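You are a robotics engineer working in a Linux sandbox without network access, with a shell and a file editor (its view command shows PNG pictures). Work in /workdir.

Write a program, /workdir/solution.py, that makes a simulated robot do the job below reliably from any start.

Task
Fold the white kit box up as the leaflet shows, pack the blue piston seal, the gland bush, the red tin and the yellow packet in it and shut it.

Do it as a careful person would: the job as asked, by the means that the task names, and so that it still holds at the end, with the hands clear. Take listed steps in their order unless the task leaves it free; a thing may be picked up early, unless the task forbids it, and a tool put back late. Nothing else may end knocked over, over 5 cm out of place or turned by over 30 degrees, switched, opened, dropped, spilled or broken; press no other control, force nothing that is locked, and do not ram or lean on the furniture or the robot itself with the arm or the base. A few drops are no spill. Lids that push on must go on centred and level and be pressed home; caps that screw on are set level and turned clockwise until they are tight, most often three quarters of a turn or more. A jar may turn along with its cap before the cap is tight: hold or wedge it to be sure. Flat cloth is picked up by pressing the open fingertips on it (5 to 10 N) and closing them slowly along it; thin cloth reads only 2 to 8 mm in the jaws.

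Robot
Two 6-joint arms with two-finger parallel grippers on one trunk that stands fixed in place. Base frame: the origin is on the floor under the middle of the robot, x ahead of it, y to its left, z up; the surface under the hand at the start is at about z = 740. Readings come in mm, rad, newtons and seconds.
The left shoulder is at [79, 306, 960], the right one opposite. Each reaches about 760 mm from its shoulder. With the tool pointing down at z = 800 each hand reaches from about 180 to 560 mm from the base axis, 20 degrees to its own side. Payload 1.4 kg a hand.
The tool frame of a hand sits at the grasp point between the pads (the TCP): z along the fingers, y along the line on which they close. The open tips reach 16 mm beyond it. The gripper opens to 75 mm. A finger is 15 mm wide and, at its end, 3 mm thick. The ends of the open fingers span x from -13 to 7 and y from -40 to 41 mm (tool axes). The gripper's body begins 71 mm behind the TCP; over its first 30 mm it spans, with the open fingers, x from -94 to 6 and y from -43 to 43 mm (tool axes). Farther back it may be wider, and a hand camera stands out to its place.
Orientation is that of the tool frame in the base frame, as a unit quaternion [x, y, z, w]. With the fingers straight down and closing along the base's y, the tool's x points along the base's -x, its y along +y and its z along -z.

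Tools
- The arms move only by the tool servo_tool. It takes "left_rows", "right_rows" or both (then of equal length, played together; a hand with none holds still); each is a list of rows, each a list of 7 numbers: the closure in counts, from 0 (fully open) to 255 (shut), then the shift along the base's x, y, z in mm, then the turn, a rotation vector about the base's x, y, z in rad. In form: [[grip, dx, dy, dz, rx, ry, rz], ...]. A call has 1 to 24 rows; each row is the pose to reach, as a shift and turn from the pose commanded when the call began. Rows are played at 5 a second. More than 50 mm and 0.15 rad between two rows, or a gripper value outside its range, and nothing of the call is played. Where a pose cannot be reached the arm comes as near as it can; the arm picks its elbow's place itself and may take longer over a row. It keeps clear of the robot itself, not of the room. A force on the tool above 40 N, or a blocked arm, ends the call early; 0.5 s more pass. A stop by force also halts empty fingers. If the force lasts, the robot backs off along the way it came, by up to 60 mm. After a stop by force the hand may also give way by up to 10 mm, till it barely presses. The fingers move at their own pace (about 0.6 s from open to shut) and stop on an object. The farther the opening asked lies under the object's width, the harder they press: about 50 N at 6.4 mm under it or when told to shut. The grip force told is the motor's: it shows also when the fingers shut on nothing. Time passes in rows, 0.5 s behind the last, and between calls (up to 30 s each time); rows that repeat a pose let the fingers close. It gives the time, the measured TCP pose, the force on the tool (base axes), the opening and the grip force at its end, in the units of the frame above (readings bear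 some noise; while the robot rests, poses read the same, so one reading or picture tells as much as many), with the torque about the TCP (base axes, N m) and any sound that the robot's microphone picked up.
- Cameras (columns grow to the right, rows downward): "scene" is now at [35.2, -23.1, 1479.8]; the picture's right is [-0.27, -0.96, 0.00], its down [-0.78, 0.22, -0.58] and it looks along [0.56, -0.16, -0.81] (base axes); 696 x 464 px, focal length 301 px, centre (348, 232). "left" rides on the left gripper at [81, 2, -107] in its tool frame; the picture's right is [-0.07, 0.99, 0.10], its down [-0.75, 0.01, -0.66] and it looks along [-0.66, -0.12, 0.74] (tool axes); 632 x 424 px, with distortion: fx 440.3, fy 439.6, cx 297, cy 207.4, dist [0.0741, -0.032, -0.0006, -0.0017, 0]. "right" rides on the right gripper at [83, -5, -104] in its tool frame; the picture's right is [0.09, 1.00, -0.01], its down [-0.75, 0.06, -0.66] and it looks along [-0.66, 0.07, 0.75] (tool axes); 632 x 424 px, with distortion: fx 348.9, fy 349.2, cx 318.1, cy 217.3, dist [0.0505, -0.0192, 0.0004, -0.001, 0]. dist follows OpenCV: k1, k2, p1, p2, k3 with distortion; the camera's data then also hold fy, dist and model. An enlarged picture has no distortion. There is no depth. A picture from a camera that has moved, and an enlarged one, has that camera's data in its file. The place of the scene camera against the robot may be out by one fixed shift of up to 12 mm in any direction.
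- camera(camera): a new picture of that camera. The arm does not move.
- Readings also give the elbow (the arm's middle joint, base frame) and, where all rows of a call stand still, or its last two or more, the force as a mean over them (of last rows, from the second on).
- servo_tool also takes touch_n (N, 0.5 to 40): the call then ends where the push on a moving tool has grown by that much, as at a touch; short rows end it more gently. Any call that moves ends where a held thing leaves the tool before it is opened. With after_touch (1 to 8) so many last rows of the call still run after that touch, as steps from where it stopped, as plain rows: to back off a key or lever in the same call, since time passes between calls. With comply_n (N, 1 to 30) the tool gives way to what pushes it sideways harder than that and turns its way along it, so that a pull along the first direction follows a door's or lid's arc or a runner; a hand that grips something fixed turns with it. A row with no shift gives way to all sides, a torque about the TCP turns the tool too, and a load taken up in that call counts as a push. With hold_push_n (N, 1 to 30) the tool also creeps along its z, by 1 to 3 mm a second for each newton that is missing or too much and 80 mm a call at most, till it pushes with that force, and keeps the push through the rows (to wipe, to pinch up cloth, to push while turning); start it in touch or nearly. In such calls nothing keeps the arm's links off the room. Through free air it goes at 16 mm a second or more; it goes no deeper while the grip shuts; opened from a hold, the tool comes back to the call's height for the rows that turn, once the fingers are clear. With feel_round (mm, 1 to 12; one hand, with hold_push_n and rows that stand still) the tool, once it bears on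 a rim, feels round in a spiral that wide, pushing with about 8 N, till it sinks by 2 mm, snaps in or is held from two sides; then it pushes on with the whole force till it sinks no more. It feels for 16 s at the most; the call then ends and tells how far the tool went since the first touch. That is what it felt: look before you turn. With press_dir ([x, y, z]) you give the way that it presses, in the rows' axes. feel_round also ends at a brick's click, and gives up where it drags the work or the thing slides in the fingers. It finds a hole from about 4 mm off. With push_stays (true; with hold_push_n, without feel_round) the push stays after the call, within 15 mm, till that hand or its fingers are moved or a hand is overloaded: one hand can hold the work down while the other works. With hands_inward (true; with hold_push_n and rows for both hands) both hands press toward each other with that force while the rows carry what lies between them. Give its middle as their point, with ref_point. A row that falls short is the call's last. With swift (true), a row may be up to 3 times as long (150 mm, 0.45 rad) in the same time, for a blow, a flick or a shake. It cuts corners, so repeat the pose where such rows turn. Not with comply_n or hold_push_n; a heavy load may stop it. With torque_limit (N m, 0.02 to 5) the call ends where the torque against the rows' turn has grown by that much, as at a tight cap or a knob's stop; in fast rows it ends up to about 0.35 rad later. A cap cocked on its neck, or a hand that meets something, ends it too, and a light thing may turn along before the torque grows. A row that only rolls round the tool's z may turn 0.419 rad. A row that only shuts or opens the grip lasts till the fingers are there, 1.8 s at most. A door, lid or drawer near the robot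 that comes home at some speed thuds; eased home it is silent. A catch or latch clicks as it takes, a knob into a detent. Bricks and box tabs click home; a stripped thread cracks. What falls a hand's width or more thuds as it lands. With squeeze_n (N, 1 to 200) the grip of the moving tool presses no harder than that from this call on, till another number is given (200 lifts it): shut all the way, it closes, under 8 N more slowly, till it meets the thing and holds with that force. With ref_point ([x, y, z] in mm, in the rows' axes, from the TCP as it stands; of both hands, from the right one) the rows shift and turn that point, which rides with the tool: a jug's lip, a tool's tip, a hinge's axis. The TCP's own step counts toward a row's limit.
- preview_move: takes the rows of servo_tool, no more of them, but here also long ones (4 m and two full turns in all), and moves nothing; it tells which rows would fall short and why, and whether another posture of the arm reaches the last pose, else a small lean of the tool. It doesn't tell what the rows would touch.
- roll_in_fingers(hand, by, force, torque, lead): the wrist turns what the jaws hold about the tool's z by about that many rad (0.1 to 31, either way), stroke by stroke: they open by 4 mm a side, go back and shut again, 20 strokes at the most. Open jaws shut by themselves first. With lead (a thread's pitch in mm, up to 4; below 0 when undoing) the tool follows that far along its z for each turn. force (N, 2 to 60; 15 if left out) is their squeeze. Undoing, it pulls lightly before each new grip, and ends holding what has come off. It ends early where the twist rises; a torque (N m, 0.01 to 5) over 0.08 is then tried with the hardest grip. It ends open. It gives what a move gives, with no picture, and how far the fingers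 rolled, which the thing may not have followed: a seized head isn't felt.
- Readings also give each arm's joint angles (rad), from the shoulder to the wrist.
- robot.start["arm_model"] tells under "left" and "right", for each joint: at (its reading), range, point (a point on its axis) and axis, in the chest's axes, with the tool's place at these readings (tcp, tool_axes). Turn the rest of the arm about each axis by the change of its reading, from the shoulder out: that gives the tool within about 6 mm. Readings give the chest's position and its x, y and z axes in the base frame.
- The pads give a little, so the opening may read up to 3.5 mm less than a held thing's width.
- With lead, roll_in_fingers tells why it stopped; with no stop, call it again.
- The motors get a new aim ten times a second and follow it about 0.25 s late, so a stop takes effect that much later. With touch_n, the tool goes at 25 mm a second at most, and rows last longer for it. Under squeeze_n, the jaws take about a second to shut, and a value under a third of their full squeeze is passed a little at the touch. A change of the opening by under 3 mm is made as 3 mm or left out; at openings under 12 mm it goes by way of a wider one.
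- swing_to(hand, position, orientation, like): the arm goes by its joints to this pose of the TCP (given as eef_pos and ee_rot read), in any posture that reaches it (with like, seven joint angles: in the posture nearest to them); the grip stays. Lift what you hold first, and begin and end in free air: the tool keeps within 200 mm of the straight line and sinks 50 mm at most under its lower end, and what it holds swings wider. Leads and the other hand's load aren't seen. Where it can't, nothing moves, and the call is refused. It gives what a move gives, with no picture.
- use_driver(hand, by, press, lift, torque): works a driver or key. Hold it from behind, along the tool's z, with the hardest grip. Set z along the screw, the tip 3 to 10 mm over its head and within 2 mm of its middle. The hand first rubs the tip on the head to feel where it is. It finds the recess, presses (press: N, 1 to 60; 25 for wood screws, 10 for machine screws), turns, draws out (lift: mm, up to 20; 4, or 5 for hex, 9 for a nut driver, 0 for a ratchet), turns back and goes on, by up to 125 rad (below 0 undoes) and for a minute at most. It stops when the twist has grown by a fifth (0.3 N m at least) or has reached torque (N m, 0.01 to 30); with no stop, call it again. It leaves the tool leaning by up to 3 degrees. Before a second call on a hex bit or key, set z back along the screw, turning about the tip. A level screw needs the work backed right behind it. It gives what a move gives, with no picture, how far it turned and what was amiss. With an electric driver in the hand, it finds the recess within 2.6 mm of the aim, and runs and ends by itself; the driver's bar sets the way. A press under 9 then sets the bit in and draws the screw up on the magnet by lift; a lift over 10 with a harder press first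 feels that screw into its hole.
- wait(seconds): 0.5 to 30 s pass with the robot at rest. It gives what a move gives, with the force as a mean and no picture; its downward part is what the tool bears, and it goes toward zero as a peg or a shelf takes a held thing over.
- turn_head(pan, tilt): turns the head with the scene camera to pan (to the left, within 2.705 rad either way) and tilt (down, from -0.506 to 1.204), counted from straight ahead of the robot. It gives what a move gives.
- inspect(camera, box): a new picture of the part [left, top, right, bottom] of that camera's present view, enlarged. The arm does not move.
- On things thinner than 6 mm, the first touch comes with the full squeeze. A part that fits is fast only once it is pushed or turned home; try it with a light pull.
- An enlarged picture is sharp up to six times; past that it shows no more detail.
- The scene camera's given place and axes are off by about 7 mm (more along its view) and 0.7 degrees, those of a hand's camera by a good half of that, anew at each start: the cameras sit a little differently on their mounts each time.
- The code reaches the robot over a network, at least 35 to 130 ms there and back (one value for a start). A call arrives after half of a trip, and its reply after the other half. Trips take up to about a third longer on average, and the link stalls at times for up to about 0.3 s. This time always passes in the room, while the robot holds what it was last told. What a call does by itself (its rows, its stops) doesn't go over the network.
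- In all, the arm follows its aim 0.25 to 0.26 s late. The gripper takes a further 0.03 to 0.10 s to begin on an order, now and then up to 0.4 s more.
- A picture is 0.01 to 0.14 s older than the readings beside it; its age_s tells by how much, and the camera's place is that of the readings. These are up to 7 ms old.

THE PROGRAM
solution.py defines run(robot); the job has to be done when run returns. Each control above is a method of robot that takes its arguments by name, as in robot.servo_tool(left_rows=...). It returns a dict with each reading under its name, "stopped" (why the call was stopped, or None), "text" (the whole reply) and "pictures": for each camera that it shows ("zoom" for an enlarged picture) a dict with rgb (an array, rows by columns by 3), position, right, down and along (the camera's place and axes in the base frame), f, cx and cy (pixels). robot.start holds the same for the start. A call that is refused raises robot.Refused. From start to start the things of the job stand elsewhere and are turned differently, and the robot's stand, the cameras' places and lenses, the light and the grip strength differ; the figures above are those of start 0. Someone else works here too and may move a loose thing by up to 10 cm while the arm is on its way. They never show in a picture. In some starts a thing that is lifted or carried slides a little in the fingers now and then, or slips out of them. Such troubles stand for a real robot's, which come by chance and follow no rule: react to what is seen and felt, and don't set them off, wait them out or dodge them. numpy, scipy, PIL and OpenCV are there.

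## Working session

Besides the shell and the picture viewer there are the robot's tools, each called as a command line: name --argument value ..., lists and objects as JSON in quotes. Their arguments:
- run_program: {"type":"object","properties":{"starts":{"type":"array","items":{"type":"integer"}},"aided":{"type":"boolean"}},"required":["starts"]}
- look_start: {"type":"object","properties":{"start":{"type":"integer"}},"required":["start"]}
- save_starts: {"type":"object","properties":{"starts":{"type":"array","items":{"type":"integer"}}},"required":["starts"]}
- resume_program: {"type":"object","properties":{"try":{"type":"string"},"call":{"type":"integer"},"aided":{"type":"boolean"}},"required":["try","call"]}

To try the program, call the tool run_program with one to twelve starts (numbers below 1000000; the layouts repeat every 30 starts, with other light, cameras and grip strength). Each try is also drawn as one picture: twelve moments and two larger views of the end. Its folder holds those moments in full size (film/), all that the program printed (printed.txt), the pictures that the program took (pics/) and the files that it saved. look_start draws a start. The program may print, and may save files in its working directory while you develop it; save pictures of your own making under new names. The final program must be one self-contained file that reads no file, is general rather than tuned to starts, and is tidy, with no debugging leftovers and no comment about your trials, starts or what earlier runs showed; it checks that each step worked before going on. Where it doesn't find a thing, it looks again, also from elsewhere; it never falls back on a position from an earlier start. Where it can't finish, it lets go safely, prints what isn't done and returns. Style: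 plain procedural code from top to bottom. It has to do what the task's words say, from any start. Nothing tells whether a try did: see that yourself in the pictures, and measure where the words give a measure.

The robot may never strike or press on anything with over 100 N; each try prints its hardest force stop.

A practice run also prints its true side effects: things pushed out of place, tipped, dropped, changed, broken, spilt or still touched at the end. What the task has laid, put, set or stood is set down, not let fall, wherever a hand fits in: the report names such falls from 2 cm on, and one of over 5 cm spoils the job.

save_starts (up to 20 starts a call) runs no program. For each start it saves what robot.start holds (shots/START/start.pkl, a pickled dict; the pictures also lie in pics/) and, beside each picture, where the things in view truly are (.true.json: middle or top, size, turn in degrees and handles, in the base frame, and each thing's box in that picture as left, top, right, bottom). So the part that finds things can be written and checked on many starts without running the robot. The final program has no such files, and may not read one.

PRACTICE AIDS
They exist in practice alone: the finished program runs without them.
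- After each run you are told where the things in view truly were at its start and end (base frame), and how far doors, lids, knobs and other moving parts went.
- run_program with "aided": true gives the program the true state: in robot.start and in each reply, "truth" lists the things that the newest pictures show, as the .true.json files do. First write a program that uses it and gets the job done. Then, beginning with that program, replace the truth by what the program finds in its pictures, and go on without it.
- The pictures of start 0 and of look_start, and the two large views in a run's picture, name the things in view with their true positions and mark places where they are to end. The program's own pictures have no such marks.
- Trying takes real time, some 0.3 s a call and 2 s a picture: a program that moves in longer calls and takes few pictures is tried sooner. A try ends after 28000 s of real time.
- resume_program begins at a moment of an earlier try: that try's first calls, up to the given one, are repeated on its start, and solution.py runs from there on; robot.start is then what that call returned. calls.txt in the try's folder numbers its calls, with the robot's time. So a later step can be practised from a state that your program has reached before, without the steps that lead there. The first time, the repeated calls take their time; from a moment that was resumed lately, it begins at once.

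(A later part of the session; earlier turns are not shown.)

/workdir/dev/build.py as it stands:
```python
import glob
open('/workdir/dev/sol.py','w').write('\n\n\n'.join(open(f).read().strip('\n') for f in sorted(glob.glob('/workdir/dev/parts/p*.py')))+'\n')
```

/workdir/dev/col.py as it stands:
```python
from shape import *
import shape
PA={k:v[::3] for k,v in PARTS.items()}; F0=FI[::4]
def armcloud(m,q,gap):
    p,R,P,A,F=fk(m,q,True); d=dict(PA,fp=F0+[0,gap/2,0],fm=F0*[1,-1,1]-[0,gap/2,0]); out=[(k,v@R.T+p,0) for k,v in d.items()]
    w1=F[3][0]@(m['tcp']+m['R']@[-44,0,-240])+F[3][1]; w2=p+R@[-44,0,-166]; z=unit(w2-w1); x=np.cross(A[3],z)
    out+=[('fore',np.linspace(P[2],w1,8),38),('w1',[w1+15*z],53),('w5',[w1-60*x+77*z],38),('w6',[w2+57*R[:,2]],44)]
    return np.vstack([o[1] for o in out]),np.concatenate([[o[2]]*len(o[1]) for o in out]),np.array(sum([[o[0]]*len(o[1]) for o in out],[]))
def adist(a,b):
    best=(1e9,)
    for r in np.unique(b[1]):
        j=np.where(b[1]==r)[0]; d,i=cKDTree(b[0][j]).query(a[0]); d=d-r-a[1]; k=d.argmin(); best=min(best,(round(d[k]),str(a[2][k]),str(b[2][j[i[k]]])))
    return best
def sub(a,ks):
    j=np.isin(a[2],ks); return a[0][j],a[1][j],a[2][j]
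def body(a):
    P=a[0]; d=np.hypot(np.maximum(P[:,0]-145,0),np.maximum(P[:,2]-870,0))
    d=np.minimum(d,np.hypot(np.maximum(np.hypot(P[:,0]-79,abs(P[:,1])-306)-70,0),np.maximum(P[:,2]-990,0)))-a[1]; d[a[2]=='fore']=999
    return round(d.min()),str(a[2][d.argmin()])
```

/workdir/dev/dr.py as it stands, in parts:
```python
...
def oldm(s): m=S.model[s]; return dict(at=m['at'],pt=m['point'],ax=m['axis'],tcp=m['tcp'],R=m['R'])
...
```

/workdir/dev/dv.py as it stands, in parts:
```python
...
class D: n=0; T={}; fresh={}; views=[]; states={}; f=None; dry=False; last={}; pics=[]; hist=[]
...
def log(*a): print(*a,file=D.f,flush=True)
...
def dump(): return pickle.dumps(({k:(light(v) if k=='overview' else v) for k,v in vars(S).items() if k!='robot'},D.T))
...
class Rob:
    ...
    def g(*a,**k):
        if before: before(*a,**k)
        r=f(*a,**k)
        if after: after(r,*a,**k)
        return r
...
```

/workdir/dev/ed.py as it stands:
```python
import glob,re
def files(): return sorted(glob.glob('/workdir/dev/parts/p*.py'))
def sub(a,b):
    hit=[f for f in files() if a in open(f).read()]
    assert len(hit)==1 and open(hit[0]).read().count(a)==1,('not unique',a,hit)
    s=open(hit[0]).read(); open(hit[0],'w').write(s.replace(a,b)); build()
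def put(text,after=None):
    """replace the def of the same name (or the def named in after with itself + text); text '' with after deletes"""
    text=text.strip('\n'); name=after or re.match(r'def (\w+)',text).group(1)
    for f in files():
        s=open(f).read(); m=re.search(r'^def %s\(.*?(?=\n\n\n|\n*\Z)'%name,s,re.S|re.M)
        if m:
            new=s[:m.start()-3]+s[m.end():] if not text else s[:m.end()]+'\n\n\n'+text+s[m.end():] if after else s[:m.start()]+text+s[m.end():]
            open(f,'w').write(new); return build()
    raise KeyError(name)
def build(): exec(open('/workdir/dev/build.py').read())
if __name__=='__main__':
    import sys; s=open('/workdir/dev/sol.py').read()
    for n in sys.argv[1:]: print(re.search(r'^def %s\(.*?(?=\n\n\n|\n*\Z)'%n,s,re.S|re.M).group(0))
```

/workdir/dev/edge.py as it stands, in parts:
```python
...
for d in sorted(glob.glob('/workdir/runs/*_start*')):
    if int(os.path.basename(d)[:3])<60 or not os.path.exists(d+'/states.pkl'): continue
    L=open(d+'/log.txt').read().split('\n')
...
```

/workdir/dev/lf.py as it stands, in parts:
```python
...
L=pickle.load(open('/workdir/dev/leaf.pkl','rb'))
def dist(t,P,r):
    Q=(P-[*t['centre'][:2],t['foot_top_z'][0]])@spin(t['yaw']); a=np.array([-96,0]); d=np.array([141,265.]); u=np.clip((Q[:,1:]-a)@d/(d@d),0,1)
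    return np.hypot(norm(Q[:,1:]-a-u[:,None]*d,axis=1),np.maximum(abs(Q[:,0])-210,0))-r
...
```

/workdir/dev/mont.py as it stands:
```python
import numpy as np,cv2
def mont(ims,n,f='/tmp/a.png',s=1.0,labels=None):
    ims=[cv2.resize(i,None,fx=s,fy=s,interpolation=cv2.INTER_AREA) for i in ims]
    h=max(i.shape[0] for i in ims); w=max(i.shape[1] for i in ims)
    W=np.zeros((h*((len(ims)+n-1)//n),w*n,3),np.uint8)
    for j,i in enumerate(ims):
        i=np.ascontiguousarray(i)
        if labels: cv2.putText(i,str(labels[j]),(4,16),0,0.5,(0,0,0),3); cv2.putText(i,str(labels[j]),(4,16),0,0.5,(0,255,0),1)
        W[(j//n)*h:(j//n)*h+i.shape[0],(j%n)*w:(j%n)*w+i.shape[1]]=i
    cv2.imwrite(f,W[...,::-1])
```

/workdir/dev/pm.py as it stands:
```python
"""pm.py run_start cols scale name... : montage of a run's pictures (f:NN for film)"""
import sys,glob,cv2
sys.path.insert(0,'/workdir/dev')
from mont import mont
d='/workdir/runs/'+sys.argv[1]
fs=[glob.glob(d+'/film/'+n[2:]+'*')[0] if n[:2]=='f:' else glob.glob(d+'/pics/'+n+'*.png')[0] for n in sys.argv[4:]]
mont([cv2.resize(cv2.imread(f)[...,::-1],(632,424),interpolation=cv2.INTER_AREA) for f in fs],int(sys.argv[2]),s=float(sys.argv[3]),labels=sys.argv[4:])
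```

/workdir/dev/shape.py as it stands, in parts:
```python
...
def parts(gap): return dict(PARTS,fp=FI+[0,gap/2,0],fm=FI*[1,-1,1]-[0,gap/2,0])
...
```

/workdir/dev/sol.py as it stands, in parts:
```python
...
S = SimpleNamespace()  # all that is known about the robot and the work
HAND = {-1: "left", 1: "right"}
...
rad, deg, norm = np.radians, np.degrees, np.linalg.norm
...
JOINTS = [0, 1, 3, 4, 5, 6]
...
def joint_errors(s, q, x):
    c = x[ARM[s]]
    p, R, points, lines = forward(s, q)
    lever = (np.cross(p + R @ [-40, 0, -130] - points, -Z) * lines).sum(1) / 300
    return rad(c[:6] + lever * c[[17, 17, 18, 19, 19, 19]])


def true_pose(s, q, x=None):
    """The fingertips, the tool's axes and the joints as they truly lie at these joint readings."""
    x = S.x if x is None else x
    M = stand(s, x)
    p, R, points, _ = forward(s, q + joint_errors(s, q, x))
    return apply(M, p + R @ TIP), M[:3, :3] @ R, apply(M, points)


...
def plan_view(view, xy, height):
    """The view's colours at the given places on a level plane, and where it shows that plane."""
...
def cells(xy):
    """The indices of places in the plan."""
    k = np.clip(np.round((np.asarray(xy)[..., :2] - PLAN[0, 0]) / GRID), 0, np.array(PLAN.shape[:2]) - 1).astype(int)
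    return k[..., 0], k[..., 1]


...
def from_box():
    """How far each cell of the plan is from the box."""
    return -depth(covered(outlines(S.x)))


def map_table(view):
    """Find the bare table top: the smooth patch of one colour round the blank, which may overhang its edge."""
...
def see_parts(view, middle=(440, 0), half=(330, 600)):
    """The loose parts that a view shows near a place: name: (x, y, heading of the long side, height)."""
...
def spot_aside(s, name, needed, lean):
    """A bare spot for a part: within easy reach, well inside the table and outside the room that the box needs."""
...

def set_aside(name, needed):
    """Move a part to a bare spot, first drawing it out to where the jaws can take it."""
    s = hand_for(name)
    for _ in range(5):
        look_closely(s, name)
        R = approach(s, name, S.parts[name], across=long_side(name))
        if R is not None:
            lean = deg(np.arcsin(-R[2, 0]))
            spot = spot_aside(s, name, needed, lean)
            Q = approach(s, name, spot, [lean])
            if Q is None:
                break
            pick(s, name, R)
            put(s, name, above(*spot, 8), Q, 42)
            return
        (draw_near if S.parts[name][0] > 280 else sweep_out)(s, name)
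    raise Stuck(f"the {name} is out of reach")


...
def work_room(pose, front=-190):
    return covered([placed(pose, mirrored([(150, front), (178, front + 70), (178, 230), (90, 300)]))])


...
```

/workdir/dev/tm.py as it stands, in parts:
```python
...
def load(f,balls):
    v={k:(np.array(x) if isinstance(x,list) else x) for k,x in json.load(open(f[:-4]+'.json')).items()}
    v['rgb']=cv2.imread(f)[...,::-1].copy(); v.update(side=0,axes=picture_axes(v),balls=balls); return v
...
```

View /tmp/a.png

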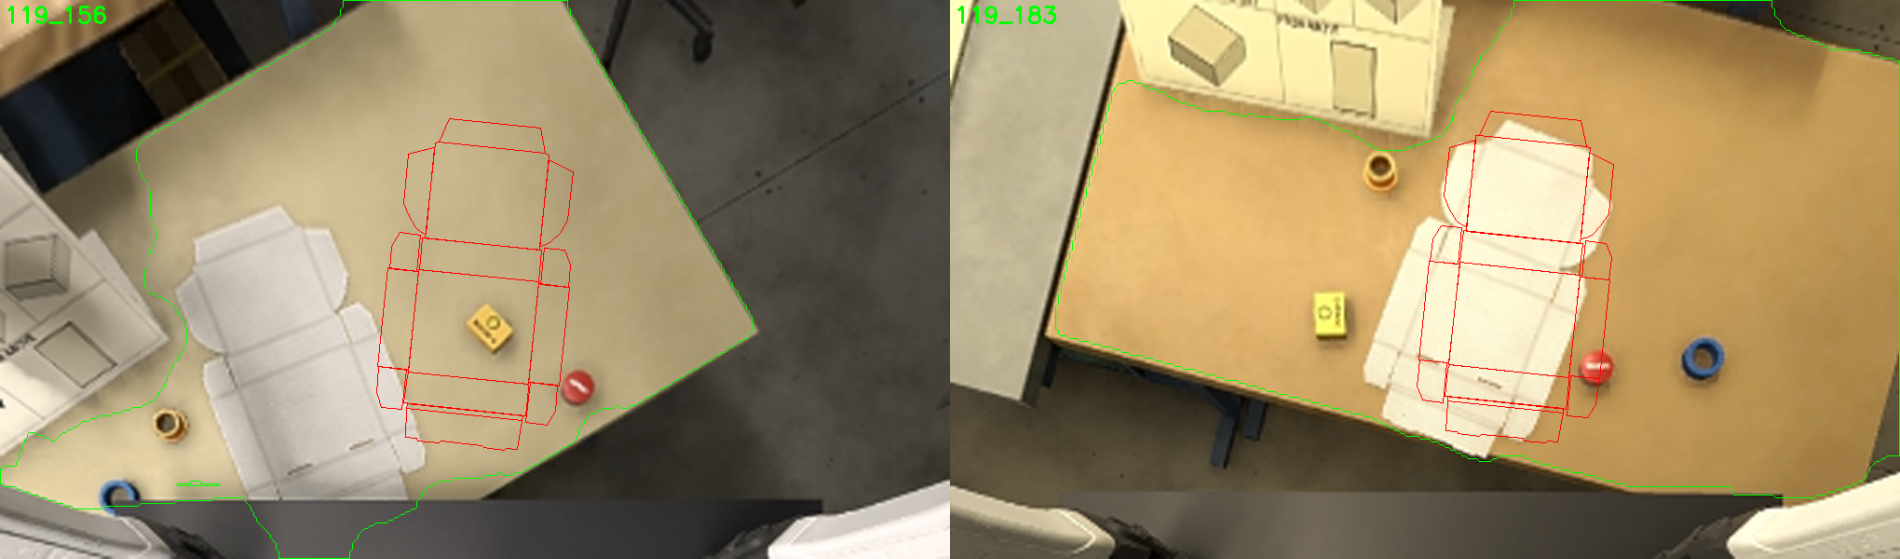

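```bash
cd /workdir && python3 - <<'E'
import json,glob
seen={}
for n in range(40):
    for f in glob.glob(f'shots/{n}/pics/*.true.json'):
        j=json.load(open(f)); j=j if isinstance(j,list) else j.get('things',j)
        for t in j:
            if 'leaflet' in t['name']: seen[n]={k:v for k,v in t.items() if k not in('name','box')}
for n in sorted(seen):
    if n<30 or n==36: print(n,seen[n])
E
cat dev/lf.py | head -30; grep -l "leant" runs/*/log.txt | tr '\n' ' '; grep -H "leant" runs/0[89]*/log.txt runs/1*/log.txt | cut -c1-140 | tail -30; python3 dev/pm.py 118_start156 2 0.9 f:09 f:10
```

```text
import sys,pickle,glob; sys.path.insert(0,'/workdir/dev')
import dv,sol,numpy as np,dr
from sol import *
from col import armcloud
L=pickle.load(open('/workdir/dev/leaf.pkl','rb'))
def dist(t,P,r):
    Q=(P-[*t['centre'][:2],t['foot_top_z'][0]])@spin(t['yaw']); a=np.array([-96,0]); d=np.array([141,265.]); u=np.clip((Q[:,1:]-a)@d/(d@d),0,1)
    return np.hypot(norm(Q[:,1:]-a-u[:,None]*d,axis=1),np.maximum(abs(Q[:,0])-210,0))-r
if __name__=='__main__':
  for d in sorted(sum([glob.glob('/workdir/runs/%03d_start*'%int(r)) for r in sys.argv[1:]],[])):
    n=int(d.split('start')[1]); dv.load(int(d.split('/')[-1][:3]),n); t=L.get(n%30) or dv.D.T.get('leaflet')
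    if not t: print(n,'?',end=' '); continue
    B={}
    for k,st,r in pickle.load(open(d+'/hist.pkl','rb')):
        q=np.array(r['left_joint angles'])[JOINTS]; c=armcloud(dr.oldm(-1),q+joint_errors(-1,q,S.x),r['left_finger_gap']); e=dist(t,c[0],c[1]); tag=[x for x in st if x not in('go','move','attempt','travel')][-1]
        B[tag]=min(B.get(tag,(999,)),(round(e.min()),str(c[2][e.argmin()]),k))
    print(n,{k:v for k,v in B.items() if v[0]<45} or '',end=' ')
runs/056_start16/log.txt runs/063_start24/log.txt runs/065_start16/log.txt runs/075_start14/log.txt runs/075_start6/log.txt runs/083_start14/log.txt runs/084_start14/log.txt runs/085_start6/log.txt runs/094_start74/log.txt runs/119_start156/log.txt runs/083_start14/log.txt:NOTE 597 the left forearm leant on something, up to 8 N
runs/084_start14/log.txt:NOTE 534 the left forearm leant on something, up to 19 N
runs/085_start6/log.txt:NOTE 696 the left forearm leant on something, up to 8 N
runs/094_start74/log.txt:NOTE 1022 the left forearm leant on something, up to 5 N
runs/094_start74/log.txt:NOTE 1034 the left forearm leant on something, up to 5 N
runs/119_start156/log.txt:NOTE 732 the left forearm leant on something, up to 19 N
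runs/119_start156/log.txt:NOTE 734 the left forearm leant on something, up to 13 N
```

View /tmp/a.png

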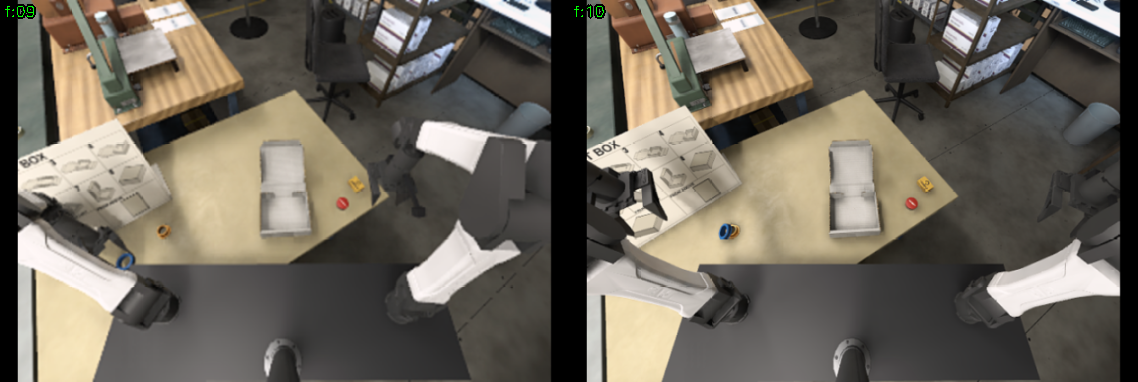

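```bash
cd /workdir && cat > /tmp/l2.py <<'E'
import sys; sys.path.insert(0,'/workdir/dev')
from lf import *
np.set_printoptions(precision=0,suppress=True)
for k in sorted(L): print(k,L[k]['centre'],L[k]['yaw'],end=' | ')
print()
dv.load(119,156); t=L.get(6) or dv.D.T.get('leaflet'); print(t)
for k,st,r in pickle.load(open(dv.D.dir+'/hist.pkl','rb')):
    if 700<k<780:
        q=np.array(r['left_joint angles'])[JOINTS]; c=armcloud(dr.oldm(-1),q+joint_errors(-1,q,S.x),r['left_finger_gap']); e=dist(t,c[0],c[1])
        tip,R,_=true_pose(-1,q)
        print(k,round(e.min()),c[2][e.argmin()],c[0][e.argmin()],'lean',round(deg(np.arcsin(-R[2,0]))),[x['centre'] for x in r.get('truth',[]) if x['name']=='leaflet'])
s,T=pickle.loads(dv.D.states[max(k for k in dv.D.states if k<712)]); vars(S).update(s); S.parts['blue piston seal'][:2]=[172,504]
print([spot_aside(-1,'blue piston seal',work_room(S.x),l) for l in (-27,-36)])
E
timeout 300 python3 /tmp/l2.py; grep -H -A1 "put " runs/085_start6/log.txt runs/0*_start66/log.txt runs/0*_start36/log.txt | grep put | cut -c1-140 | head -20
```

```text
0 [818.0, 182.0, 873.0] -91.0 | 1 [674.0, 485.0, 867.0] -80.0 | 2 [713.0, 409.0, 872.0] -84.0 | 3 [831.0, 178.0, 863.0] -101.0 | 4 [674.0, 562.0, 876.0] -73.0 | 5 [627.0, 431.0, 873.0] -72.0 | 6 [391.0, 662.0, 877.0] -54.0 | 7 [740.0, 440.0, 868.0] -81.0 | 8 [821.0, 171.0, 872.0] -93.0 | 9 [728.0, 472.0, 863.0] -80.0 | 10 [672.0, 418.0, 866.0] -81.0 | 12 [857.0, 337.0, 868.0] -89.0 | 14 [597.0, 466.0, 873.0] -87.0 | 18 [742.0, 201.0, 876.0] -97.0 | 24 [690.0, 560.0, 869.0] -71.0 | 25 [739.0, 282.0, 865.0] -89.0 | 
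{'name': 'leaflet', 'centre': [391.0, 662.0, 877.0], 'size': [420.0, 193.0, 265.0], 'yaw': -54.0, 'tilt': 0, 'foot_top_z': [744.0, 1009.0]}
702 120 fm [413. 387. 903.] lean 1 [[375.0, 656.0, 877.0]]
704 124 fm [258. 503. 811.] lean 0 [[375.0, 656.0, 877.0]]
706 127 fm [237. 528. 813.] lean 0 [[375.0, 656.0, 877.0]]
709 127 fm [237. 528. 813.] lean 0 [[375.0, 656.0, 877.0]]
711 124 fm [237. 533. 813.] lean 0 [[375.0, 656.0, 877.0]]
714 59 w5 [253. 657. 915.] lean -24 [[375.0, 656.0, 877.0]]
716 50 w5 [257. 661. 906.] lean -27 [[375.0, 656.0, 877.0]]
718 39 w5 [256. 658. 880.] lean -27 [[375.0, 656.0, 877.0]]
720 29 w5 [255. 660. 857.] lean -27 [[375.0, 656.0, 877.0]]
722 32 w5 [255. 658. 862.] lean -28 [[375.0, 656.0, 877.0]]
724 28 w5 [259. 665. 867.] lean -27 [[375.0, 656.0, 877.0]]
726 32 w5 [255. 657. 861.] lean -28 [[375.0, 656.0, 877.0]]
728 35 w5 [256. 656. 867.] lean -27 [[375.0, 656.0, 877.0]]
730 45 w5 [257. 658. 892.] lean -27 [[375.0, 656.0, 877.0]]
732 -8 w5 [399. 568. 897.] lean -26 [[405.0, 658.0, 877.0]]
734 -17 w5 [398. 568. 875.] lean -27 [[412.0, 664.0, 877.0]]
736 -22 w5 [412. 578. 897.] lean -26 [[416.0, 667.0, 877.0]]
738 -3 w5 [414. 578. 941.] lean -26 [[416.0, 667.0, 877.0]]
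739 -3 w5 [416. 578. 944.] lean -26 [[416.0, 667.0, 877.0]]
741 -3 w5 [416. 578. 944.] lean -26 [[416.0, 667.0, 877.0]]
742 -3 w5 [416. 578. 944.] lean -26 [[416.0, 667.0, 877.0]]
744 -3 w5 [416. 578. 944.] lean -26 [[416.0, 667.0, 877.0]]
745 -3 w5 [416. 578. 944.] lean -26 [[416.0, 667.0, 877.0]]
747 161 fp [ 278.  608. 1037.] lean 0 [[416.0, 667.0, 877.0]]
752 161 fp [ 278.  608. 1037.] lean 0 [[416.0, 667.0, 877.0]]
754 102 fm [307. 537. 876.] lean 0 [[416.0, 667.0, 877.0]]
757 97 fm [296. 486. 793.] lean 15 [[416.0, 667.0, 877.0]]
759 90 fm [291. 490. 771.] lean 15 [[416.0, 667.0, 877.0]]
761 87 fm [295. 492. 773.] lean 15 [[416.0, 667.0, 877.0]]
763 81 fm [290. 506. 767.] lean 15 [[416.0, 667.0, 877.0]]
765 86 fm [289. 500. 769.] lean 15 [[416.0, 667.0, 877.0]]
767 80 fm [295. 505. 772.] lean 15 [[416.0, 667.0, 877.0]]
769 83 fm [290. 502. 768.] lean 15 [[416.0, 667.0, 877.0]]
771 98 fm [276. 495. 770.] lean 15 [[416.0, 667.0, 877.0]]
773 103 fm [285. 481. 781.] lean 15 [[416.0, 667.0, 877.0]]
775 154 fp [381. 344. 873.] lean 14 []
777 234 fp [403. 239. 876.] lean 15 []
[array([340, 348]), array([340, 348])]
runs/085_start6/log.txt:59 put [ 372.  -224.  -166.3] [ 367. -227.   42.]
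runs/085_start6/log.txt:88 put [ 424.  -304.  -165.6] [ 420. -303.   14.]
runs/085_start6/log.txt:716 put [336.  352.  175.7] [357. 345. -32.]
runs/085_start6/log.txt:750 put [ 375.2  -38.1 -175.7] [379. -43. -23.]
runs/085_start6/log.txt:794 put [ 369.8   32.7 -175.6] [ 378.   27. -180.]
runs/085_start6/log.txt:836 put [ 317.4  -43.6 -175.7] [325. -52.  31.]
runs/085_start6/log.txt:872 put [ 311.8   29.3 -175.7] [323.  20.   3.]grep: runs/0*_start66/log.txt: No such file or directory
grep: runs/0*_start36/log.txt: No such file or directory
```

```bash
cd /workdir; cat > dev/lf2.py <<'E'
import sys,os; sys.path.insert(0,'/workdir/dev')
from lf import *
for d in sorted(sum([glob.glob('/workdir/runs/%03d_start*'%int(r)) for r in sys.argv[1:]],[])):
    if not os.path.exists(d+'/hist.pkl'): continue
    n=int(d.split('start')[1]); st=pickle.load(open(d+'/states.pkl','rb')); vars(S).update(pickle.loads(st[max(st)])[0]); H=pickle.load(open(d+'/hist.pkl','rb'))
    ts=[x for k,_,r in H for x in r.get('truth',[]) if x['name']=='leaflet']; t=ts[0] if ts else L.get(n%30)
    neg=sorted({round(deg(np.arcsin(-true_pose(s,np.array(r[HAND[s]+'_joint angles'])[JOINTS])[1][2,0]))/9)*9 for k,stk,r in H if stk[-1:] and 'put' in stk and 'set_aside' in stk for s in HAND if r[HAND[s]+'_finger_gap']<55})
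    if not t: print(d[14:],n%30,'?',neg); continue
    B={}; q0=None
    for k,stk,r in H:
        q=np.array(r['left_joint angles'])[JOINTS]; tag=([x for x in stk if x not in('go','move','attempt','travel','g','call')] or [''])[-1]
        if q0 is not None and abs(q-q0).max()>.01:
            for p in np.linspace(q0,q,2+int(abs(q-q0).max()/.15))[1:]:
                c=armcloud(dr.oldm(-1),p+joint_errors(-1,p,S.x),r['left_finger_gap']); e=dist(t,c[0],c[1])
                B[tag]=min(B.get(tag,(999,)),(round(e.min()),str(c[2][e.argmin()]),k))
        q0=q
    print(d[14:],n%30,'moved',round(norm(np.subtract(ts[0]['centre'],ts[-1]['centre']))) if ts else '?',neg,{k:v for k,v in B.items() if v[0]<25} or '')
E
timeout 560 python3 dev/lf2.py 85 92 94 96 103 119
```

```text
085_start13 13 moved 0 [18, 27] 
085_start14 14 moved 4 [18] 
085_start15 15 ? [18]
085_start16 16 moved 0 [18] {'calibrate': (8, 'fp', 89)}
085_start17 17 moved 0 [9, 18] {'calibrate': (23, 'fp', 204)}
085_start19 19 moved 0 [18] 
085_start20 20 moved 0 [9, 18] 
085_start21 21 moved 0 [9, 18] 
085_start25 25 moved 0 [-27, 0] 
085_start3 3 moved 0 [18, 27, 36] 
085_start41 11 ? [18]
085_start6 6 moved 20 [-27, 9, 18] {'pick': (3, 'w5', 696), 'settle': (11, 'w5', 692), 'put': (-19, 'w5', 704)}
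092_start52 22 moved 0 [] {'calibrate': (24, 'fp', 86)}
092_start53 23 moved 0 [18] 
092_start54 24 moved 0 [9, 18, 36] 
092_start56 26 moved 1 [9, 18] {'calibrate': (0, 'fp', 166), 'twist_wings': (22, 'w5', 523), 'fold_wing': (23, 'fp', 567)}
092_start57 27 moved 91 [-27, 18] {'put': (0, 'fp', 88)}
092_start58 28 moved 0 [9, 18] 
092_start59 29 moved 0 [18] 
092_start63 3 moved 0 [18, 36, 45] 
092_start69 9 moved 0 [18] 
092_start73 13 moved 0 [18, 27] 
092_start74 14 moved 0 [9, 18] 
092_start78 18 moved 0 [9, 18] {'calibrate': (22, 'fp', 109)}
094_start74 14 moved 38 [-36] {'settle': (-21, 'w5', 1038), 'put': (-20, 'w5', 1034), 'let_go': (-37, 'w5', 1044)}
096_start61 1 moved 0 [18] 
096_start62 2 moved 0 [] 
096_start64 4 moved 17 [18] 
096_start65 5 moved 0 [] 
096_start67 7 moved 0 [18] 
096_start68 8 moved 0 [18] 
096_start70 10 moved 0 [27] 
096_start71 11 ? [-18, 18]
096_start72 12 moved 0 [0, 9, 18] 
096_start75 15 ? [0, 9, 18]
096_start79 19 moved 0 [18] 
096_start85 25 moved 0 [-27, 0] 
103_start101 11 ? [9, 18]
103_start109 19 moved 0 [18] 
119_start156 6 moved 42 [-27, 18] {'slide': (4, 'body', 124), 'pick': (15, 'w5', 720), 'settle': (14, 'w5', 724), 'put': (-24, 'w5', 732), 'let_go': (-38, 'w5', 736), 'clear_view': (9, 'w5', 747)}
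119_start183 3 moved 0 [18, 36] 
```

save_starts --starts '[1000,1001,1002,1003,1004,1005,1006,1007,1008,1009,1010,1011,1012,1013,1014,1015,1016,1017,1018,1019]'

```text
shots/1000: start.pkl, pics/000_scene.true.json, pics/000_right.true.json, pics/000_left.true.json
shots/1001: start.pkl, pics/000_scene.true.json, pics/000_right.true.json, pics/000_left.true.json
shots/1002: start.pkl, pics/000_scene.true.json, pics/000_right.true.json, pics/000_left.true.json
shots/1003: start.pkl, pics/000_scene.true.json, pics/000_right.true.json, pics/000_left.true.json
shots/1004: start.pkl, pics/000_scene.true.json, pics/000_right.true.json, pics/000_left.true.json
shots/1005: start.pkl, pics/000_scene.true.json, pics/000_right.true.json, pics/000_left.true.json
shots/1006: start.pkl, pics/000_scene.true.json, pics/000_right.true.json, pics/000_left.true.json
shots/1007: start.pkl, pics/000_scene.true.json, pics/000_right.true.json, pics/000_left.true.json
shots/1008: start.pkl, pics/000_scene.true.json, pics/000_right.true.json, pics/000_left.true.json
shots/1009: start.pkl, pics/000_scene.true.json, pics/000_right.true.json, pics/000_left.true.json
shots/1010: start.pkl, pics/000_scene.true.json, pics/000_right.true.json, pics/000_left.true.json
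shots/1011: start.pkl, pics/000_scene.true.json, pics/000_right.true.json, pics/000_left.true.json
shots/1012: start.pkl, pics/000_scene.true.json, pics/000_right.true.json, pics/000_left.true.json
shots/1013: start.pkl, pics/000_scene.true.json, pics/000_right.true.json, pics/000_left.true.json
shots/1014: start.pkl, pics/000_scene.true.json, pics/000_right.true.json, pics/000_left.true.json
shots/1015: start.pkl, pics/000_scene.true.json, pics/000_right.true.json, pics/000_left.true.json
shots/1016: start.pkl, pics/000_scene.true.json, pics/000_right.true.json, pics/000_left.true.json
shots/1017: start.pkl, pics/000_scene.true.json, pics/000_right.true.json, pics/000_left.true.json
shots/1018: start.pkl, pics/000_scene.true.json, pics/000_right.true.json, pics/000_left.true.json
shots/1019: start.pkl, pics/000_scene.true.json, pics/000_right.true.json, pics/000_left.true.json
```

```bash
cd /workdir && cat > /tmp/l3.py <<'E'
import sys; sys.path.insert(0,'/workdir/dev')
from lf import *
np.set_printoptions(precision=0,suppress=True)
for d,calls in (('092_start57',(84,86,88,90)),('096_start64',()),('092_start56',(162,164,166,170)),('085_start16',(89,)),('085_start14',()),('119_start156',(122,124))):
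    d='/workdir/runs/'+d; st=pickle.load(open(d+'/states.pkl','rb')); vars(S).update(pickle.loads(st[max(st)])[0]); H=pickle.load(open(d+'/hist.pkl','rb')); last=None; print(d)
    t=[x for k,_,r in H for x in r.get('truth',[]) if x['name']=='leaflet'][0]
    for k,stk,r in H:
        tag=[x for x in stk if x not in('go','move','attempt','g','call')][-3:]
        for x in r.get('truth',[]):
            if x['name']=='leaflet':
                if last is None or norm(np.subtract(x['centre'],last))>.5: print('  moved',kk if last else 0,k,tag,x['centre'],x['yaw'])
                last=x['centre']; kk=k
        if k in calls:
            q=np.array(r['left_joint angles'])[JOINTS]; c=armcloud(dr.oldm(-1),q+joint_errors(-1,q,S.x),r['left_finger_gap']); e=dist(t,c[0],c[1]); tip,R,_=true_pose(-1,q)
            print('  ',k,tag,round(e.min()),c[2][e.argmin()],c[0][e.argmin()],'tool',(c[0][e.argmin()]-tip)@R,'tip',tip,deg(q))
E
timeout 300 python3 /tmp/l3.py; python3 -c "
import json;print(json.load(open('/workdir/shots/1000/pics/000_scene.true.json')))" | cut -c1-700
```

```text
/workdir/runs/092_start57
  moved 0 2 ['run', 'survey', 'clear_view'] [567.0, 575.0, 879.0] -70.0
   84 ['advance_blank', 'set_aside', 'pick'] 276 fp [550.  80. 830.] tool [  8.  50. -68.] tip [548.  24. 766.] [30. 79. 20. 62. 90. -3.]
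   86 ['advance_blank', 'set_aside', 'put'] 276 fp [546.  82. 840.] tool [  8.  50. -68.] tip [544.  26. 776.] [30. 76. 24. 62. 90. -2.]
  moved 8 88 ['set_aside', 'put', 'travel'] [542.0, 662.0, 879.0] -71.0
   88 ['set_aside', 'put', 'travel'] 100 fm [426. 536. 866.] tool [-85. -50. -65.] tip [343. 533. 782.] [-39.  29. 112.  24.  90.  -3.]
   90 ['advance_blank', 'set_aside', 'put'] 96 fm [425. 535. 856.] tool [-85. -50. -65.] tip [342. 532. 772.] [-39.  30. 112.  22.  90.  -3.]
/workdir/runs/096_start64
  moved 0 28 ['set_aside', 'look_closely', 'travel'] [674.0, 562.0, 876.0] -73.0
  moved 210 894 ['carry_in', 'look_closely', 'travel'] [690.0, 567.0, 876.0] -69.0
/workdir/runs/092_start56
  moved 0 8 ['run', 'survey'] [627.0, 392.0, 866.0] -79.0
   162 ['run', 'calibrate'] 33 fp [572. 200. 815.] tool [-88.  67. -69.] tip [503.  90. 803.] [ 9. 45. 96. 11. 46. 26.]
   166 ['run', 'calibrate'] 0 fp [614. 178. 813.] tool [-62.  59. -51.] tip [566.  95. 783.] [13. 57. 68. 31. 64. 20.]
   170 ['run', 'calibrate'] 110 fp [511. 198. 865.] tool [-89.  65. -68.] tip [419. 138. 797.] [22. 44. 82. 56. 89. 19.]
  moved 142 690 ['carry_in', 'look_closely', 'travel'] [628.0, 392.0, 866.0] -79.0
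/workdir/runs/085_start16
  moved 0 14 ['run', 'survey'] [696.0, 360.0, 866.0] -87.0
   89 ['run', 'calibrate'] 8 fp [653. 167. 831.] tool [-91.  67. -63.] tip [575.  72. 788.] [14. 64. 54. 37. 66. 17.]
/workdir/runs/085_start14
  moved 0 2 ['run', 'survey', 'clear_view'] [595.0, 466.0, 873.0] -88.0
  moved 135 143 ['slide', 'stand_back', 'travel'] [598.0, 469.0, 873.0] -87.0
/workdir/runs/119_start156
  moved 0 2 ['run', 'survey', 'clear_view'] [375.0, 656.0, 877.0] -55.0
   122 ['make_room', 'advance_blank', 'slide'] 133 body [422. 372. 954.] tool [-92.  48. -91.] tip [330. 324. 863.] [ -4.  14. 112.  52.  89.  -6.]
   124 ['advance_blank', 'slide', 'travel'] 4 body [482. 470. 886.] tool [-15.  49. -82.] tip [481. 419. 804.] [-16.  54.  61.  62.  89.  -1.]
  moved 730 732 ['set_aside', 'put', 'travel'] [405.0, 658.0, 877.0] -53.0
  moved 732 734 ['run', 'pack', 'let_go'] [412.0, 664.0, 877.0] -53.0
  moved 734 736 ['run', 'pack', 'let_go'] [416.0, 667.0, 877.0] -52.0
{'time_s': 0.0, 'things': [{'name': 'white kit box', 'centre': [329.0, 61.0, 735.0], 'size': [173.0, 148.0, 3.0], 'yaw': -87.0, 'tilt': 0, 'foot_top_z': [733.0, 736.0], 'box': [340, 235, 420, 305]}, {'name': 'blue piston seal', 'centre': [423.0, 333.0, 743.0], 'size': [51.0, 51.0, 18.0], 'yaw': 120.0, 'tilt': 0, 'foot_top_z': [733.0, 752.0], 'box': [292, 198, 310, 216]}, {'name': 'white kit box inside', 'top': [331.0, 61.0, 736.0], 'size': [146.0, 111.0], 'yaw': -87.0}, {'name': 'gland bush', 'centre': [264.0, 235.0, 742.0], 'size': [46.0, 46.0, 17.0], 'yaw': 155.0, 'tilt': 0, 'foot_top_z': [733.0, 751.0], 'box': [301, 258, 319, 276]}, {'name': 'red tin', 'centre': [439.0, -266.0, 743.0], 's
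```

```bash
cd /workdir && cat > dev/cst.py <<'E'
"""colour contrast of the parts against the table in the first pictures of all starts"""
import sys,glob,json,os,pickle,cv2,numpy as np
np.set_printoptions(precision=2,suppress=True,linewidth=200)
N=['yellow packet','gland bush','red tin','blue piston seal']; T={}
for f in glob.glob('shots/*/pics/*.true.json'):
    for t in json.load(open(f))['things']:
        if t['name'] in N: T[int(f.split('/')[1])%30,t['name']]=t
src={}
for d in glob.glob('shots/*')+sorted(glob.glob('runs/*_start*')):
    n=int(d.split('start')[-1].split('/')[-1]); fs=sorted(glob.glob(d+'/pics/00[0-7]_scene.png'))
    if fs and (n not in src or len(fs)>1 and open(d+'/calls.txt').read(20).startswith('1 ')): src[n]=fs[:2][-1]
R={k:[] for k in N}
for n,f in src.items():
    c=json.load(open(f[:-3]+'json')); im=cv2.imread(f)[...,::-1].astype(np.float32); A=np.c_[c['right'],c['down'],c['along']]
    for k in N:
        if (n%30,k) not in T: continue
        t=T[n%30,k]; g=np.stack(np.meshgrid(*[np.arange(-70,70,2)]*2,[5]),-1)[:,:,0]; D=(g+t['centre']-np.array(c['position']))@A
        u=(D[...,:2]/D[...,2:]*c['f']+[c['cx'],c['cy']]).astype(np.float32); p=cv2.remap(im,u[...,0],u[...,1],cv2.INTER_LINEAR); L=np.log(cv2.GaussianBlur(p,(0,0),1)+12); r=np.hypot(g[...,0],g[...,1])
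        tb=np.median(L[(r>50)&(r<68)],0); d=L[r<26]-tb
        if (L[r<45].max(1)<tb.max()-1).mean()>.2 or tb[0]-tb[2]<.1: continue
        R[k].append((*[np.percentile(x,80) for x in (1.5*(d[:,0]-d[:,1]),d[:,0]-d[:,2],d[:,1]-d[:,2])],n,np.clip(p,0,255).astype(np.uint8)))
rows=[]
for k in N[:3]:
    R[k].sort(key=lambda r:max(r[:2])); print(k,len(R[k]),'median',np.median([r[:3] for r in R[k]],0)); print(np.array([r[:4] for r in R[k][:12]]).T)
    rows.append(np.hstack([cv2.putText(cv2.resize(r[4][...,::-1],None,fx=2,fy=2),str(r[3]),(2,16),0,.55,(255,0,0),2) for r in R[k][:12]]))
cv2.imwrite('/tmp/a.png',np.vstack(rows))
E
timeout 500 python3 dev/cst.py; python3 dev/ed.py draw_off see_packed free_room; cat dev/pk.py | head -30
```

```text
def draw_off(s, name):
    """Draw a part away from the tray's wall, with the shut fingertips on its top or in its hole."""
    place, R = S.parts[name][:2], upright(S.x[2] + 90, 10)
    lack = np.maximum([85 - from_box(), 2 * (40 - S.top), 270 - PLAN[..., 0]], 0).sum(0)
    way = np.r_[PLAN.reshape(-1, 2)[(3 * lack + norm(PLAN - place, axis=2)).argmin()] - place, 0]
    tip = above(*place, 13 if name == PACKET else 10) + 3 * unit(way)
    travel(s, tip + 55 * Z, R, 0)
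    go(s, (tip + 22 * Z, R), speed=12)
    tip = settle(s) - 22 * Z
    go(s, *[(tip + u * way + up * Z, R) for u, up in [(0, 0), (1, 0), (.93, 20), (.93, 60)]], speed=10)
    S.parts[name][:2] += .85 * way[:2]
def see_packed():
    """Which points of TRAY are covered by something coloured."""
    rgb, shows = plan_view(take(0, np.vstack(outlines(S.x)[:3])), placed(S.x[:3], TRAY), 18)
    light = np.log(cv2.GaussianBlur(rgb, (0, 0), 1) + 12)
    warmth = light[..., 0] - light[..., 2]
    return binary_fill_holes(morph(shows & (abs(warmth - np.median(warmth)) > .4), cv2.MORPH_OPEN, 1))
def free_room():
    """How far each cell of the plan is from the table's edge and, once its walls stand, from the box."""
    return np.minimum(S.top, from_box()) if angle("back") else S.top
import sys,pickle,glob; sys.path.insert(0,'/workdir/dev')
import dv,sol,numpy as np
from sol import *
for d in sorted(sum([glob.glob('/workdir/runs/%03d_start*'%int(r)) for r in sys.argv[1:]],[])):
    dv.D.T={}
    for n,st,r in pickle.load(open(d+'/hist.pkl','rb')):
        dv.truth(r); T=dv.D.T
        if 'swing_lid_over' in st:
            b=T['']; o=[]
            for k in SPOTS:
                t=T[k]; p=(np.array(t['centre'])-b['centre'])@spin(b['yaw']); o.append('%s%s%s'%(k[0],p[:2].round().astype(int),np.round(t['size']).astype(int))+(' %d'%wrap(t['yaw']-b['yaw']) if k[0]=='y' else '')+(' tilt%d'%t['tilt'] if t.get('tilt',0)>3 else ''))
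            print(d[-7:],*o); breakTraceback (most recent call last):
  File "/workdir/dev/cst.py", line 11, in <module>
    if fs and (n not in src or len(fs)>1 and open(d+'/calls.txt').read(20).startswith('1 ')): src[n]=fs[:2][-1]
                                             ~~~~^^^^^^^^^^^^^^^^
FileNotFoundError: [Errno 2] No such file or directory: 'runs/091_start22/calls.txt'
```

View /tmp/a.png

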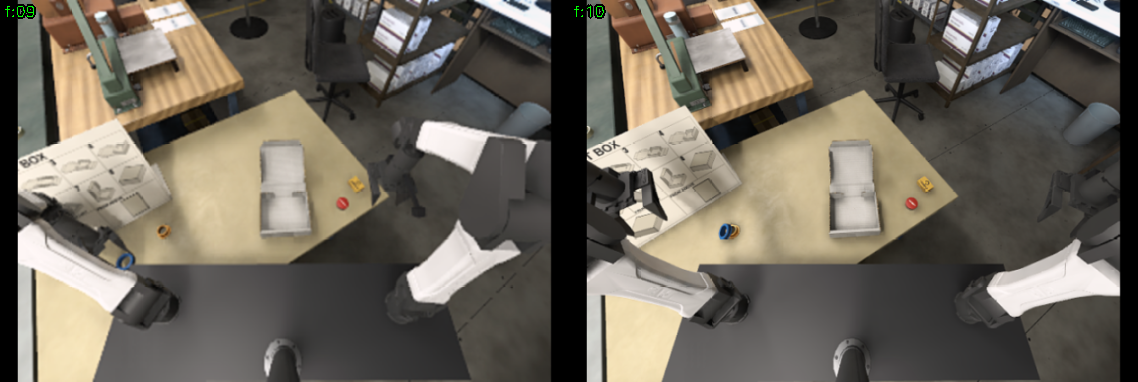

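```bash
cd /workdir && sed -i "s/ and open(d+'\/calls.txt').read(20).startswith('1 ')//; s/if fs and (n not in src or len(fs)>1)/if fs and (d[0]=='s' or len(fs)>1)/" dev/cst.py && timeout 500 python3 dev/cst.py
```

```text
yellow packet 152 median [0.05 0.66 0.63]
[[  -0.1     0.07   -0.21   -0.02   -0.09   -0.03   -0.06    0.05   -0.     -0.02   -0.01    0.05]
 [  -0.18    0.15    0.17    0.22    0.26    0.27    0.27    0.27    0.35    0.35    0.35    0.36]
 [  -0.11    0.12    0.33    0.25    0.35    0.31    0.34    0.25    0.36    0.44    0.4     0.34]
 [  36.   1002.    183.    104.   1005.    132.    128.     15.    117.    159.     72.     61.  ]]
gland bush 154 median [0.31 0.45 0.23]
[[  -0.01    0.04    0.15    0.2     0.14    0.14    0.06    0.22    0.22    0.17    0.18    0.15]
 [  -0.02    0.11    0.17    0.11    0.2     0.2     0.22    0.21    0.23    0.24    0.25    0.26]
 [  -0.01    0.1     0.07   -0.      0.11    0.11    0.18    0.08    0.11    0.13    0.14    0.16]
 [  37.      5.    162.   1016.    119.    116.     28.     65.    106.    121.     71.    117.  ]]
red tin 152 median [0.98 0.57 0.  ]
[[   0.01    0.01    0.5     0.54    0.58    0.59    0.6     0.63    0.63    0.65    0.66    0.67]
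 [   0.01   -0.12    0.45    0.5     0.3     0.44    0.24    0.43    0.3     0.23    0.37    0.6 ]
 [   0.01   -0.17    0.13    0.16   -0.01    0.06   -0.01    0.02   -0.      0.01   -0.      0.16]
 [1017.   1018.   1019.     14.    121.     73.     23.    116.     34.     20.    149.     31.  ]]
```

View /tmp/a.png

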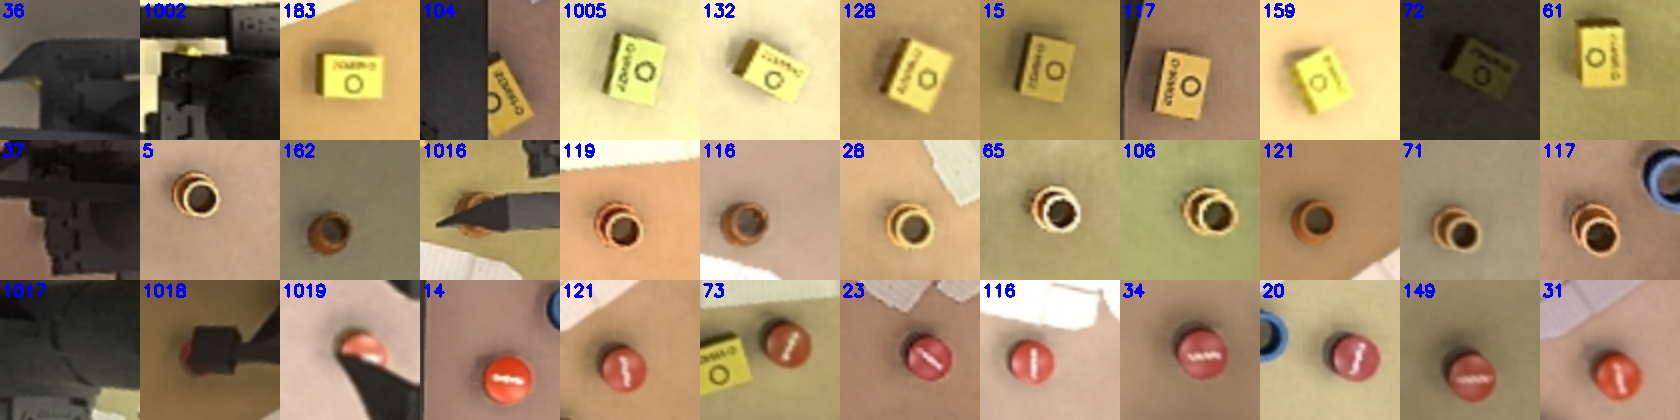

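```bash
cd /workdir && cat > dev/pb0.py <<'E'
import sys,glob,pickle,os; sys.path.insert(0,'/workdir/dev')
import sol,numpy as np,cv2
from sol import *
B={}
for d in sorted(glob.glob('/workdir/runs/*_start*')):
    r=int(os.path.basename(d)[:3]); n=int(d.split('start')[1])
    if r<81 or not os.path.exists(d+'/states.pkl') or 'make_room' not in open(d+'/log.txt').read(): continue
    st=pickle.load(open(d+'/states.pkl','rb')); s,T=pickle.loads(st[min(st)]); V=pickle.load(open(d+'/views.pkl','rb'))
    W=[v for v in V if 'fit' not in v and (v['side'] or v['f']==V[0]['f'])]
    if len(W)>=len(B.get(n,(0,0,[]))[2]) and V[0]['n']<8: s.pop('overview'); B[n]=(r,s,W,V[0],V[1]['fit'])
pickle.dump(B,open('/workdir/dev/pb.pkl','wb')); print(len(B),sum(len(b[2]) for b in B.values()))
E
timeout 500 python3 dev/pb0.py; cat > dev/pb.py <<'E'
"""benchmark of see_parts: pb.py module [fallen]"""
import sys,pickle,importlib; sys.path.insert(0,'/workdir/dev')
import numpy as np,cv2
from numpy.linalg import norm
np.set_printoptions(precision=2,suppress=True,linewidth=200)
m=importlib.import_module(sys.argv[1]); S=m.S; lsa=m.linear_sum_assignment; G={}
def spy(d):
    f=sys._getframe(1).f_locals; G.update(d=d,p=f['places']); return lsa(d)
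m.linear_sum_assignment=spy
n0=m.norm
def nspy(a,*x,**k):
    if np.shape(a)==(5,):
        f=sys._getframe(1).f_locals
        if 'looks' in f: G['L'][len(f['places'])-1]=f['looks']
    return n0(a,*x,**k)
m.norm=nspy
out=[]; false=[]
for n,(r,s,W,v0,x0) in pickle.load(open('/workdir/dev/pb.pkl','rb')).items():
    vars(S).update(s); S.fallen=set(m.PARTS) if sys.argv[2:] else set(); S.x=x0.copy(); m.map_table(dict(v0,rgb=cv2.imdecode(v0['rgb'],1)))
    for v in W:
        v=dict(v,rgb=cv2.imdecode(v['rgb'],1)); S.x=v['x']; T={k:np.array(v['T'][k]['centre']) for k in m.PARTS if k in v['T']}; names=list(T); G['L']={}
        tip=m.true_pose(v['side'],v['q'])[0] if v['side'] else None
        if v['side'] and tip[2]-S.x[3]<170:
            names=[min(T,key=lambda k:norm(T[k]-tip))]; found=m.see_parts(v,T[names[0]][:2],(140,140))
        else: found=m.see_parts(v)
        for k in names:
            if m.from_box()[m.cells(T[k])]<0: continue
            vis=m.plan_view(v,T[k][:2]+np.stack(np.meshgrid(*[np.arange(-24,25,6.)]*2),-1),9)[1].mean()
            e=[norm(p[:2]-T[k][:2]) for p in G['p']]; i=int(np.argmin(e)) if e and min(e)<32 else None
            ok=k in found and norm(found[k][:2]-T[k][:2])<32
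            if k in found and not ok: false.append((n,v['n'],v['side'],k[0],round(vis,2),(found[k][:2]-T[k][:2]).round().tolist()))
            rival=min([G['d'][j,list(m.PARTS).index(k)] for j in range(len(e)) if e[j]>32],default=99)
            out.append(dict(n=n,c=v['n'],s=v['side'],k=k,vis=vis,ok=ok,d=G['d'][i,list(m.PARTS).index(k)] if i is not None else 99,L=G['L'].get(i),p=found.get(k),rival=rival,yaw=v['T'][k]['yaw']))
pickle.dump(out,open('/tmp/pb_%s.pkl'%sys.argv[1],'wb'))
for k in m.PARTS:
    o=sorted([a for a in out if a['k']==k and a['vis']>.9],key=lambda a:-a['d']); L=np.array([a['L'] for a in o if a['ok']])
    print(k,len(o),'missed',sum(not a['ok'] for a in o),'mean',L.mean(0),'sd',L.std(0),'rivals',np.sort([a['rival'] for a in out if a['k']==k])[:5])
    for a in o[:4]: print('   ',a['n'],a['c'],a['s'],'%.1f'%a['d'],a['L'])
print('false',false)
E
timeout 550 python3 dev/pb.py cand_118
```

```text
68 603
yellow packet 202 missed 4 mean [47.38  0.75  0.21 47.67  0.95] sd [5.07 0.24 0.05 3.69 0.02] rivals [1.9  2.28 4.01 4.23 4.24]
    183 30 -1 99.0 None
    183 6 0 7.9 [50.    0.23  0.08 39.11  0.64]
    183 9 0 7.7 [50.07  0.23  0.07 39.11  0.64]
    183 91 -1 5.5 [41.15  0.15  0.   61.25  0.78]
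blue piston seal 178 missed 0 mean [-145.21    0.58    0.18   49.48    0.81] sd [5.48 0.14 0.16 3.24 0.01] rivals [4.82 5.51 6.06 6.07 6.38]
    156 755 -1 2.9 [-143.36    0.86    0.94   37.45    0.82]
    109 6 0 2.4 [-132.78    0.33    0.13   46.      0.83]
    41 56 -1 2.4 [-140.3     0.51    0.34   56.34    0.78]
    79 6 0 2.3 [-145.25    0.26    0.08   44.      0.84]
red tin 193 missed 0 mean [ 5.78  1.11  0.11 45.4   0.81] sd [5.65 0.23 0.05 2.48 0.01] rivals [4.31 4.72 5.31 5.32 5.49]
    78 674 1 2.9 [-5.43  1.6   0.2  45.    0.81]
    27 74 -1 2.8 [-4.71  1.71  0.09 50.    0.81]
    70 689 1 2.8 [-4.    1.66  0.17 47.73  0.79]
    57 68 -1 2.8 [-1.85  1.76  0.07 49.02  0.8 ]
gland bush 194 missed 4 mean [28.58  0.64  0.76 41.48  0.8 ] sd [5.05 0.18 0.25 2.86 0.01] rivals [0.85 2.39 2.71 2.92 2.97]
    65 9 0 5.1 [31.9   0.2   0.91 27.11  0.87]
    65 6 0 5.1 [32.13  0.21  0.89 27.11  0.87]
    28 110 0 4.9 [38.57  0.21  1.02 26.87  0.82]
    28 107 0 4.6 [38.88  0.21  1.01 28.    0.81]
false [(14, 28, -1, 'y', np.float64(0.52), [3.0, -36.0]), (14, 28, -1, 'g', np.float64(0.73), [-2.0, -34.0]), (44, 28, -1, 'g', np.float64(0.11), [-1.0, -39.0]), (74, 28, -1, 'g', np.float64(0.42), [-3.0, -34.0]), (183, 14, -1, 'g', np.float64(0.0), [-81.0, 13.0]), (183, 24, -1, 'g', np.float64(0.0), [-238.0, 113.0]), (183, 30, -1, 'y', np.float64(1.0), [-20.0, 42.0])]
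```

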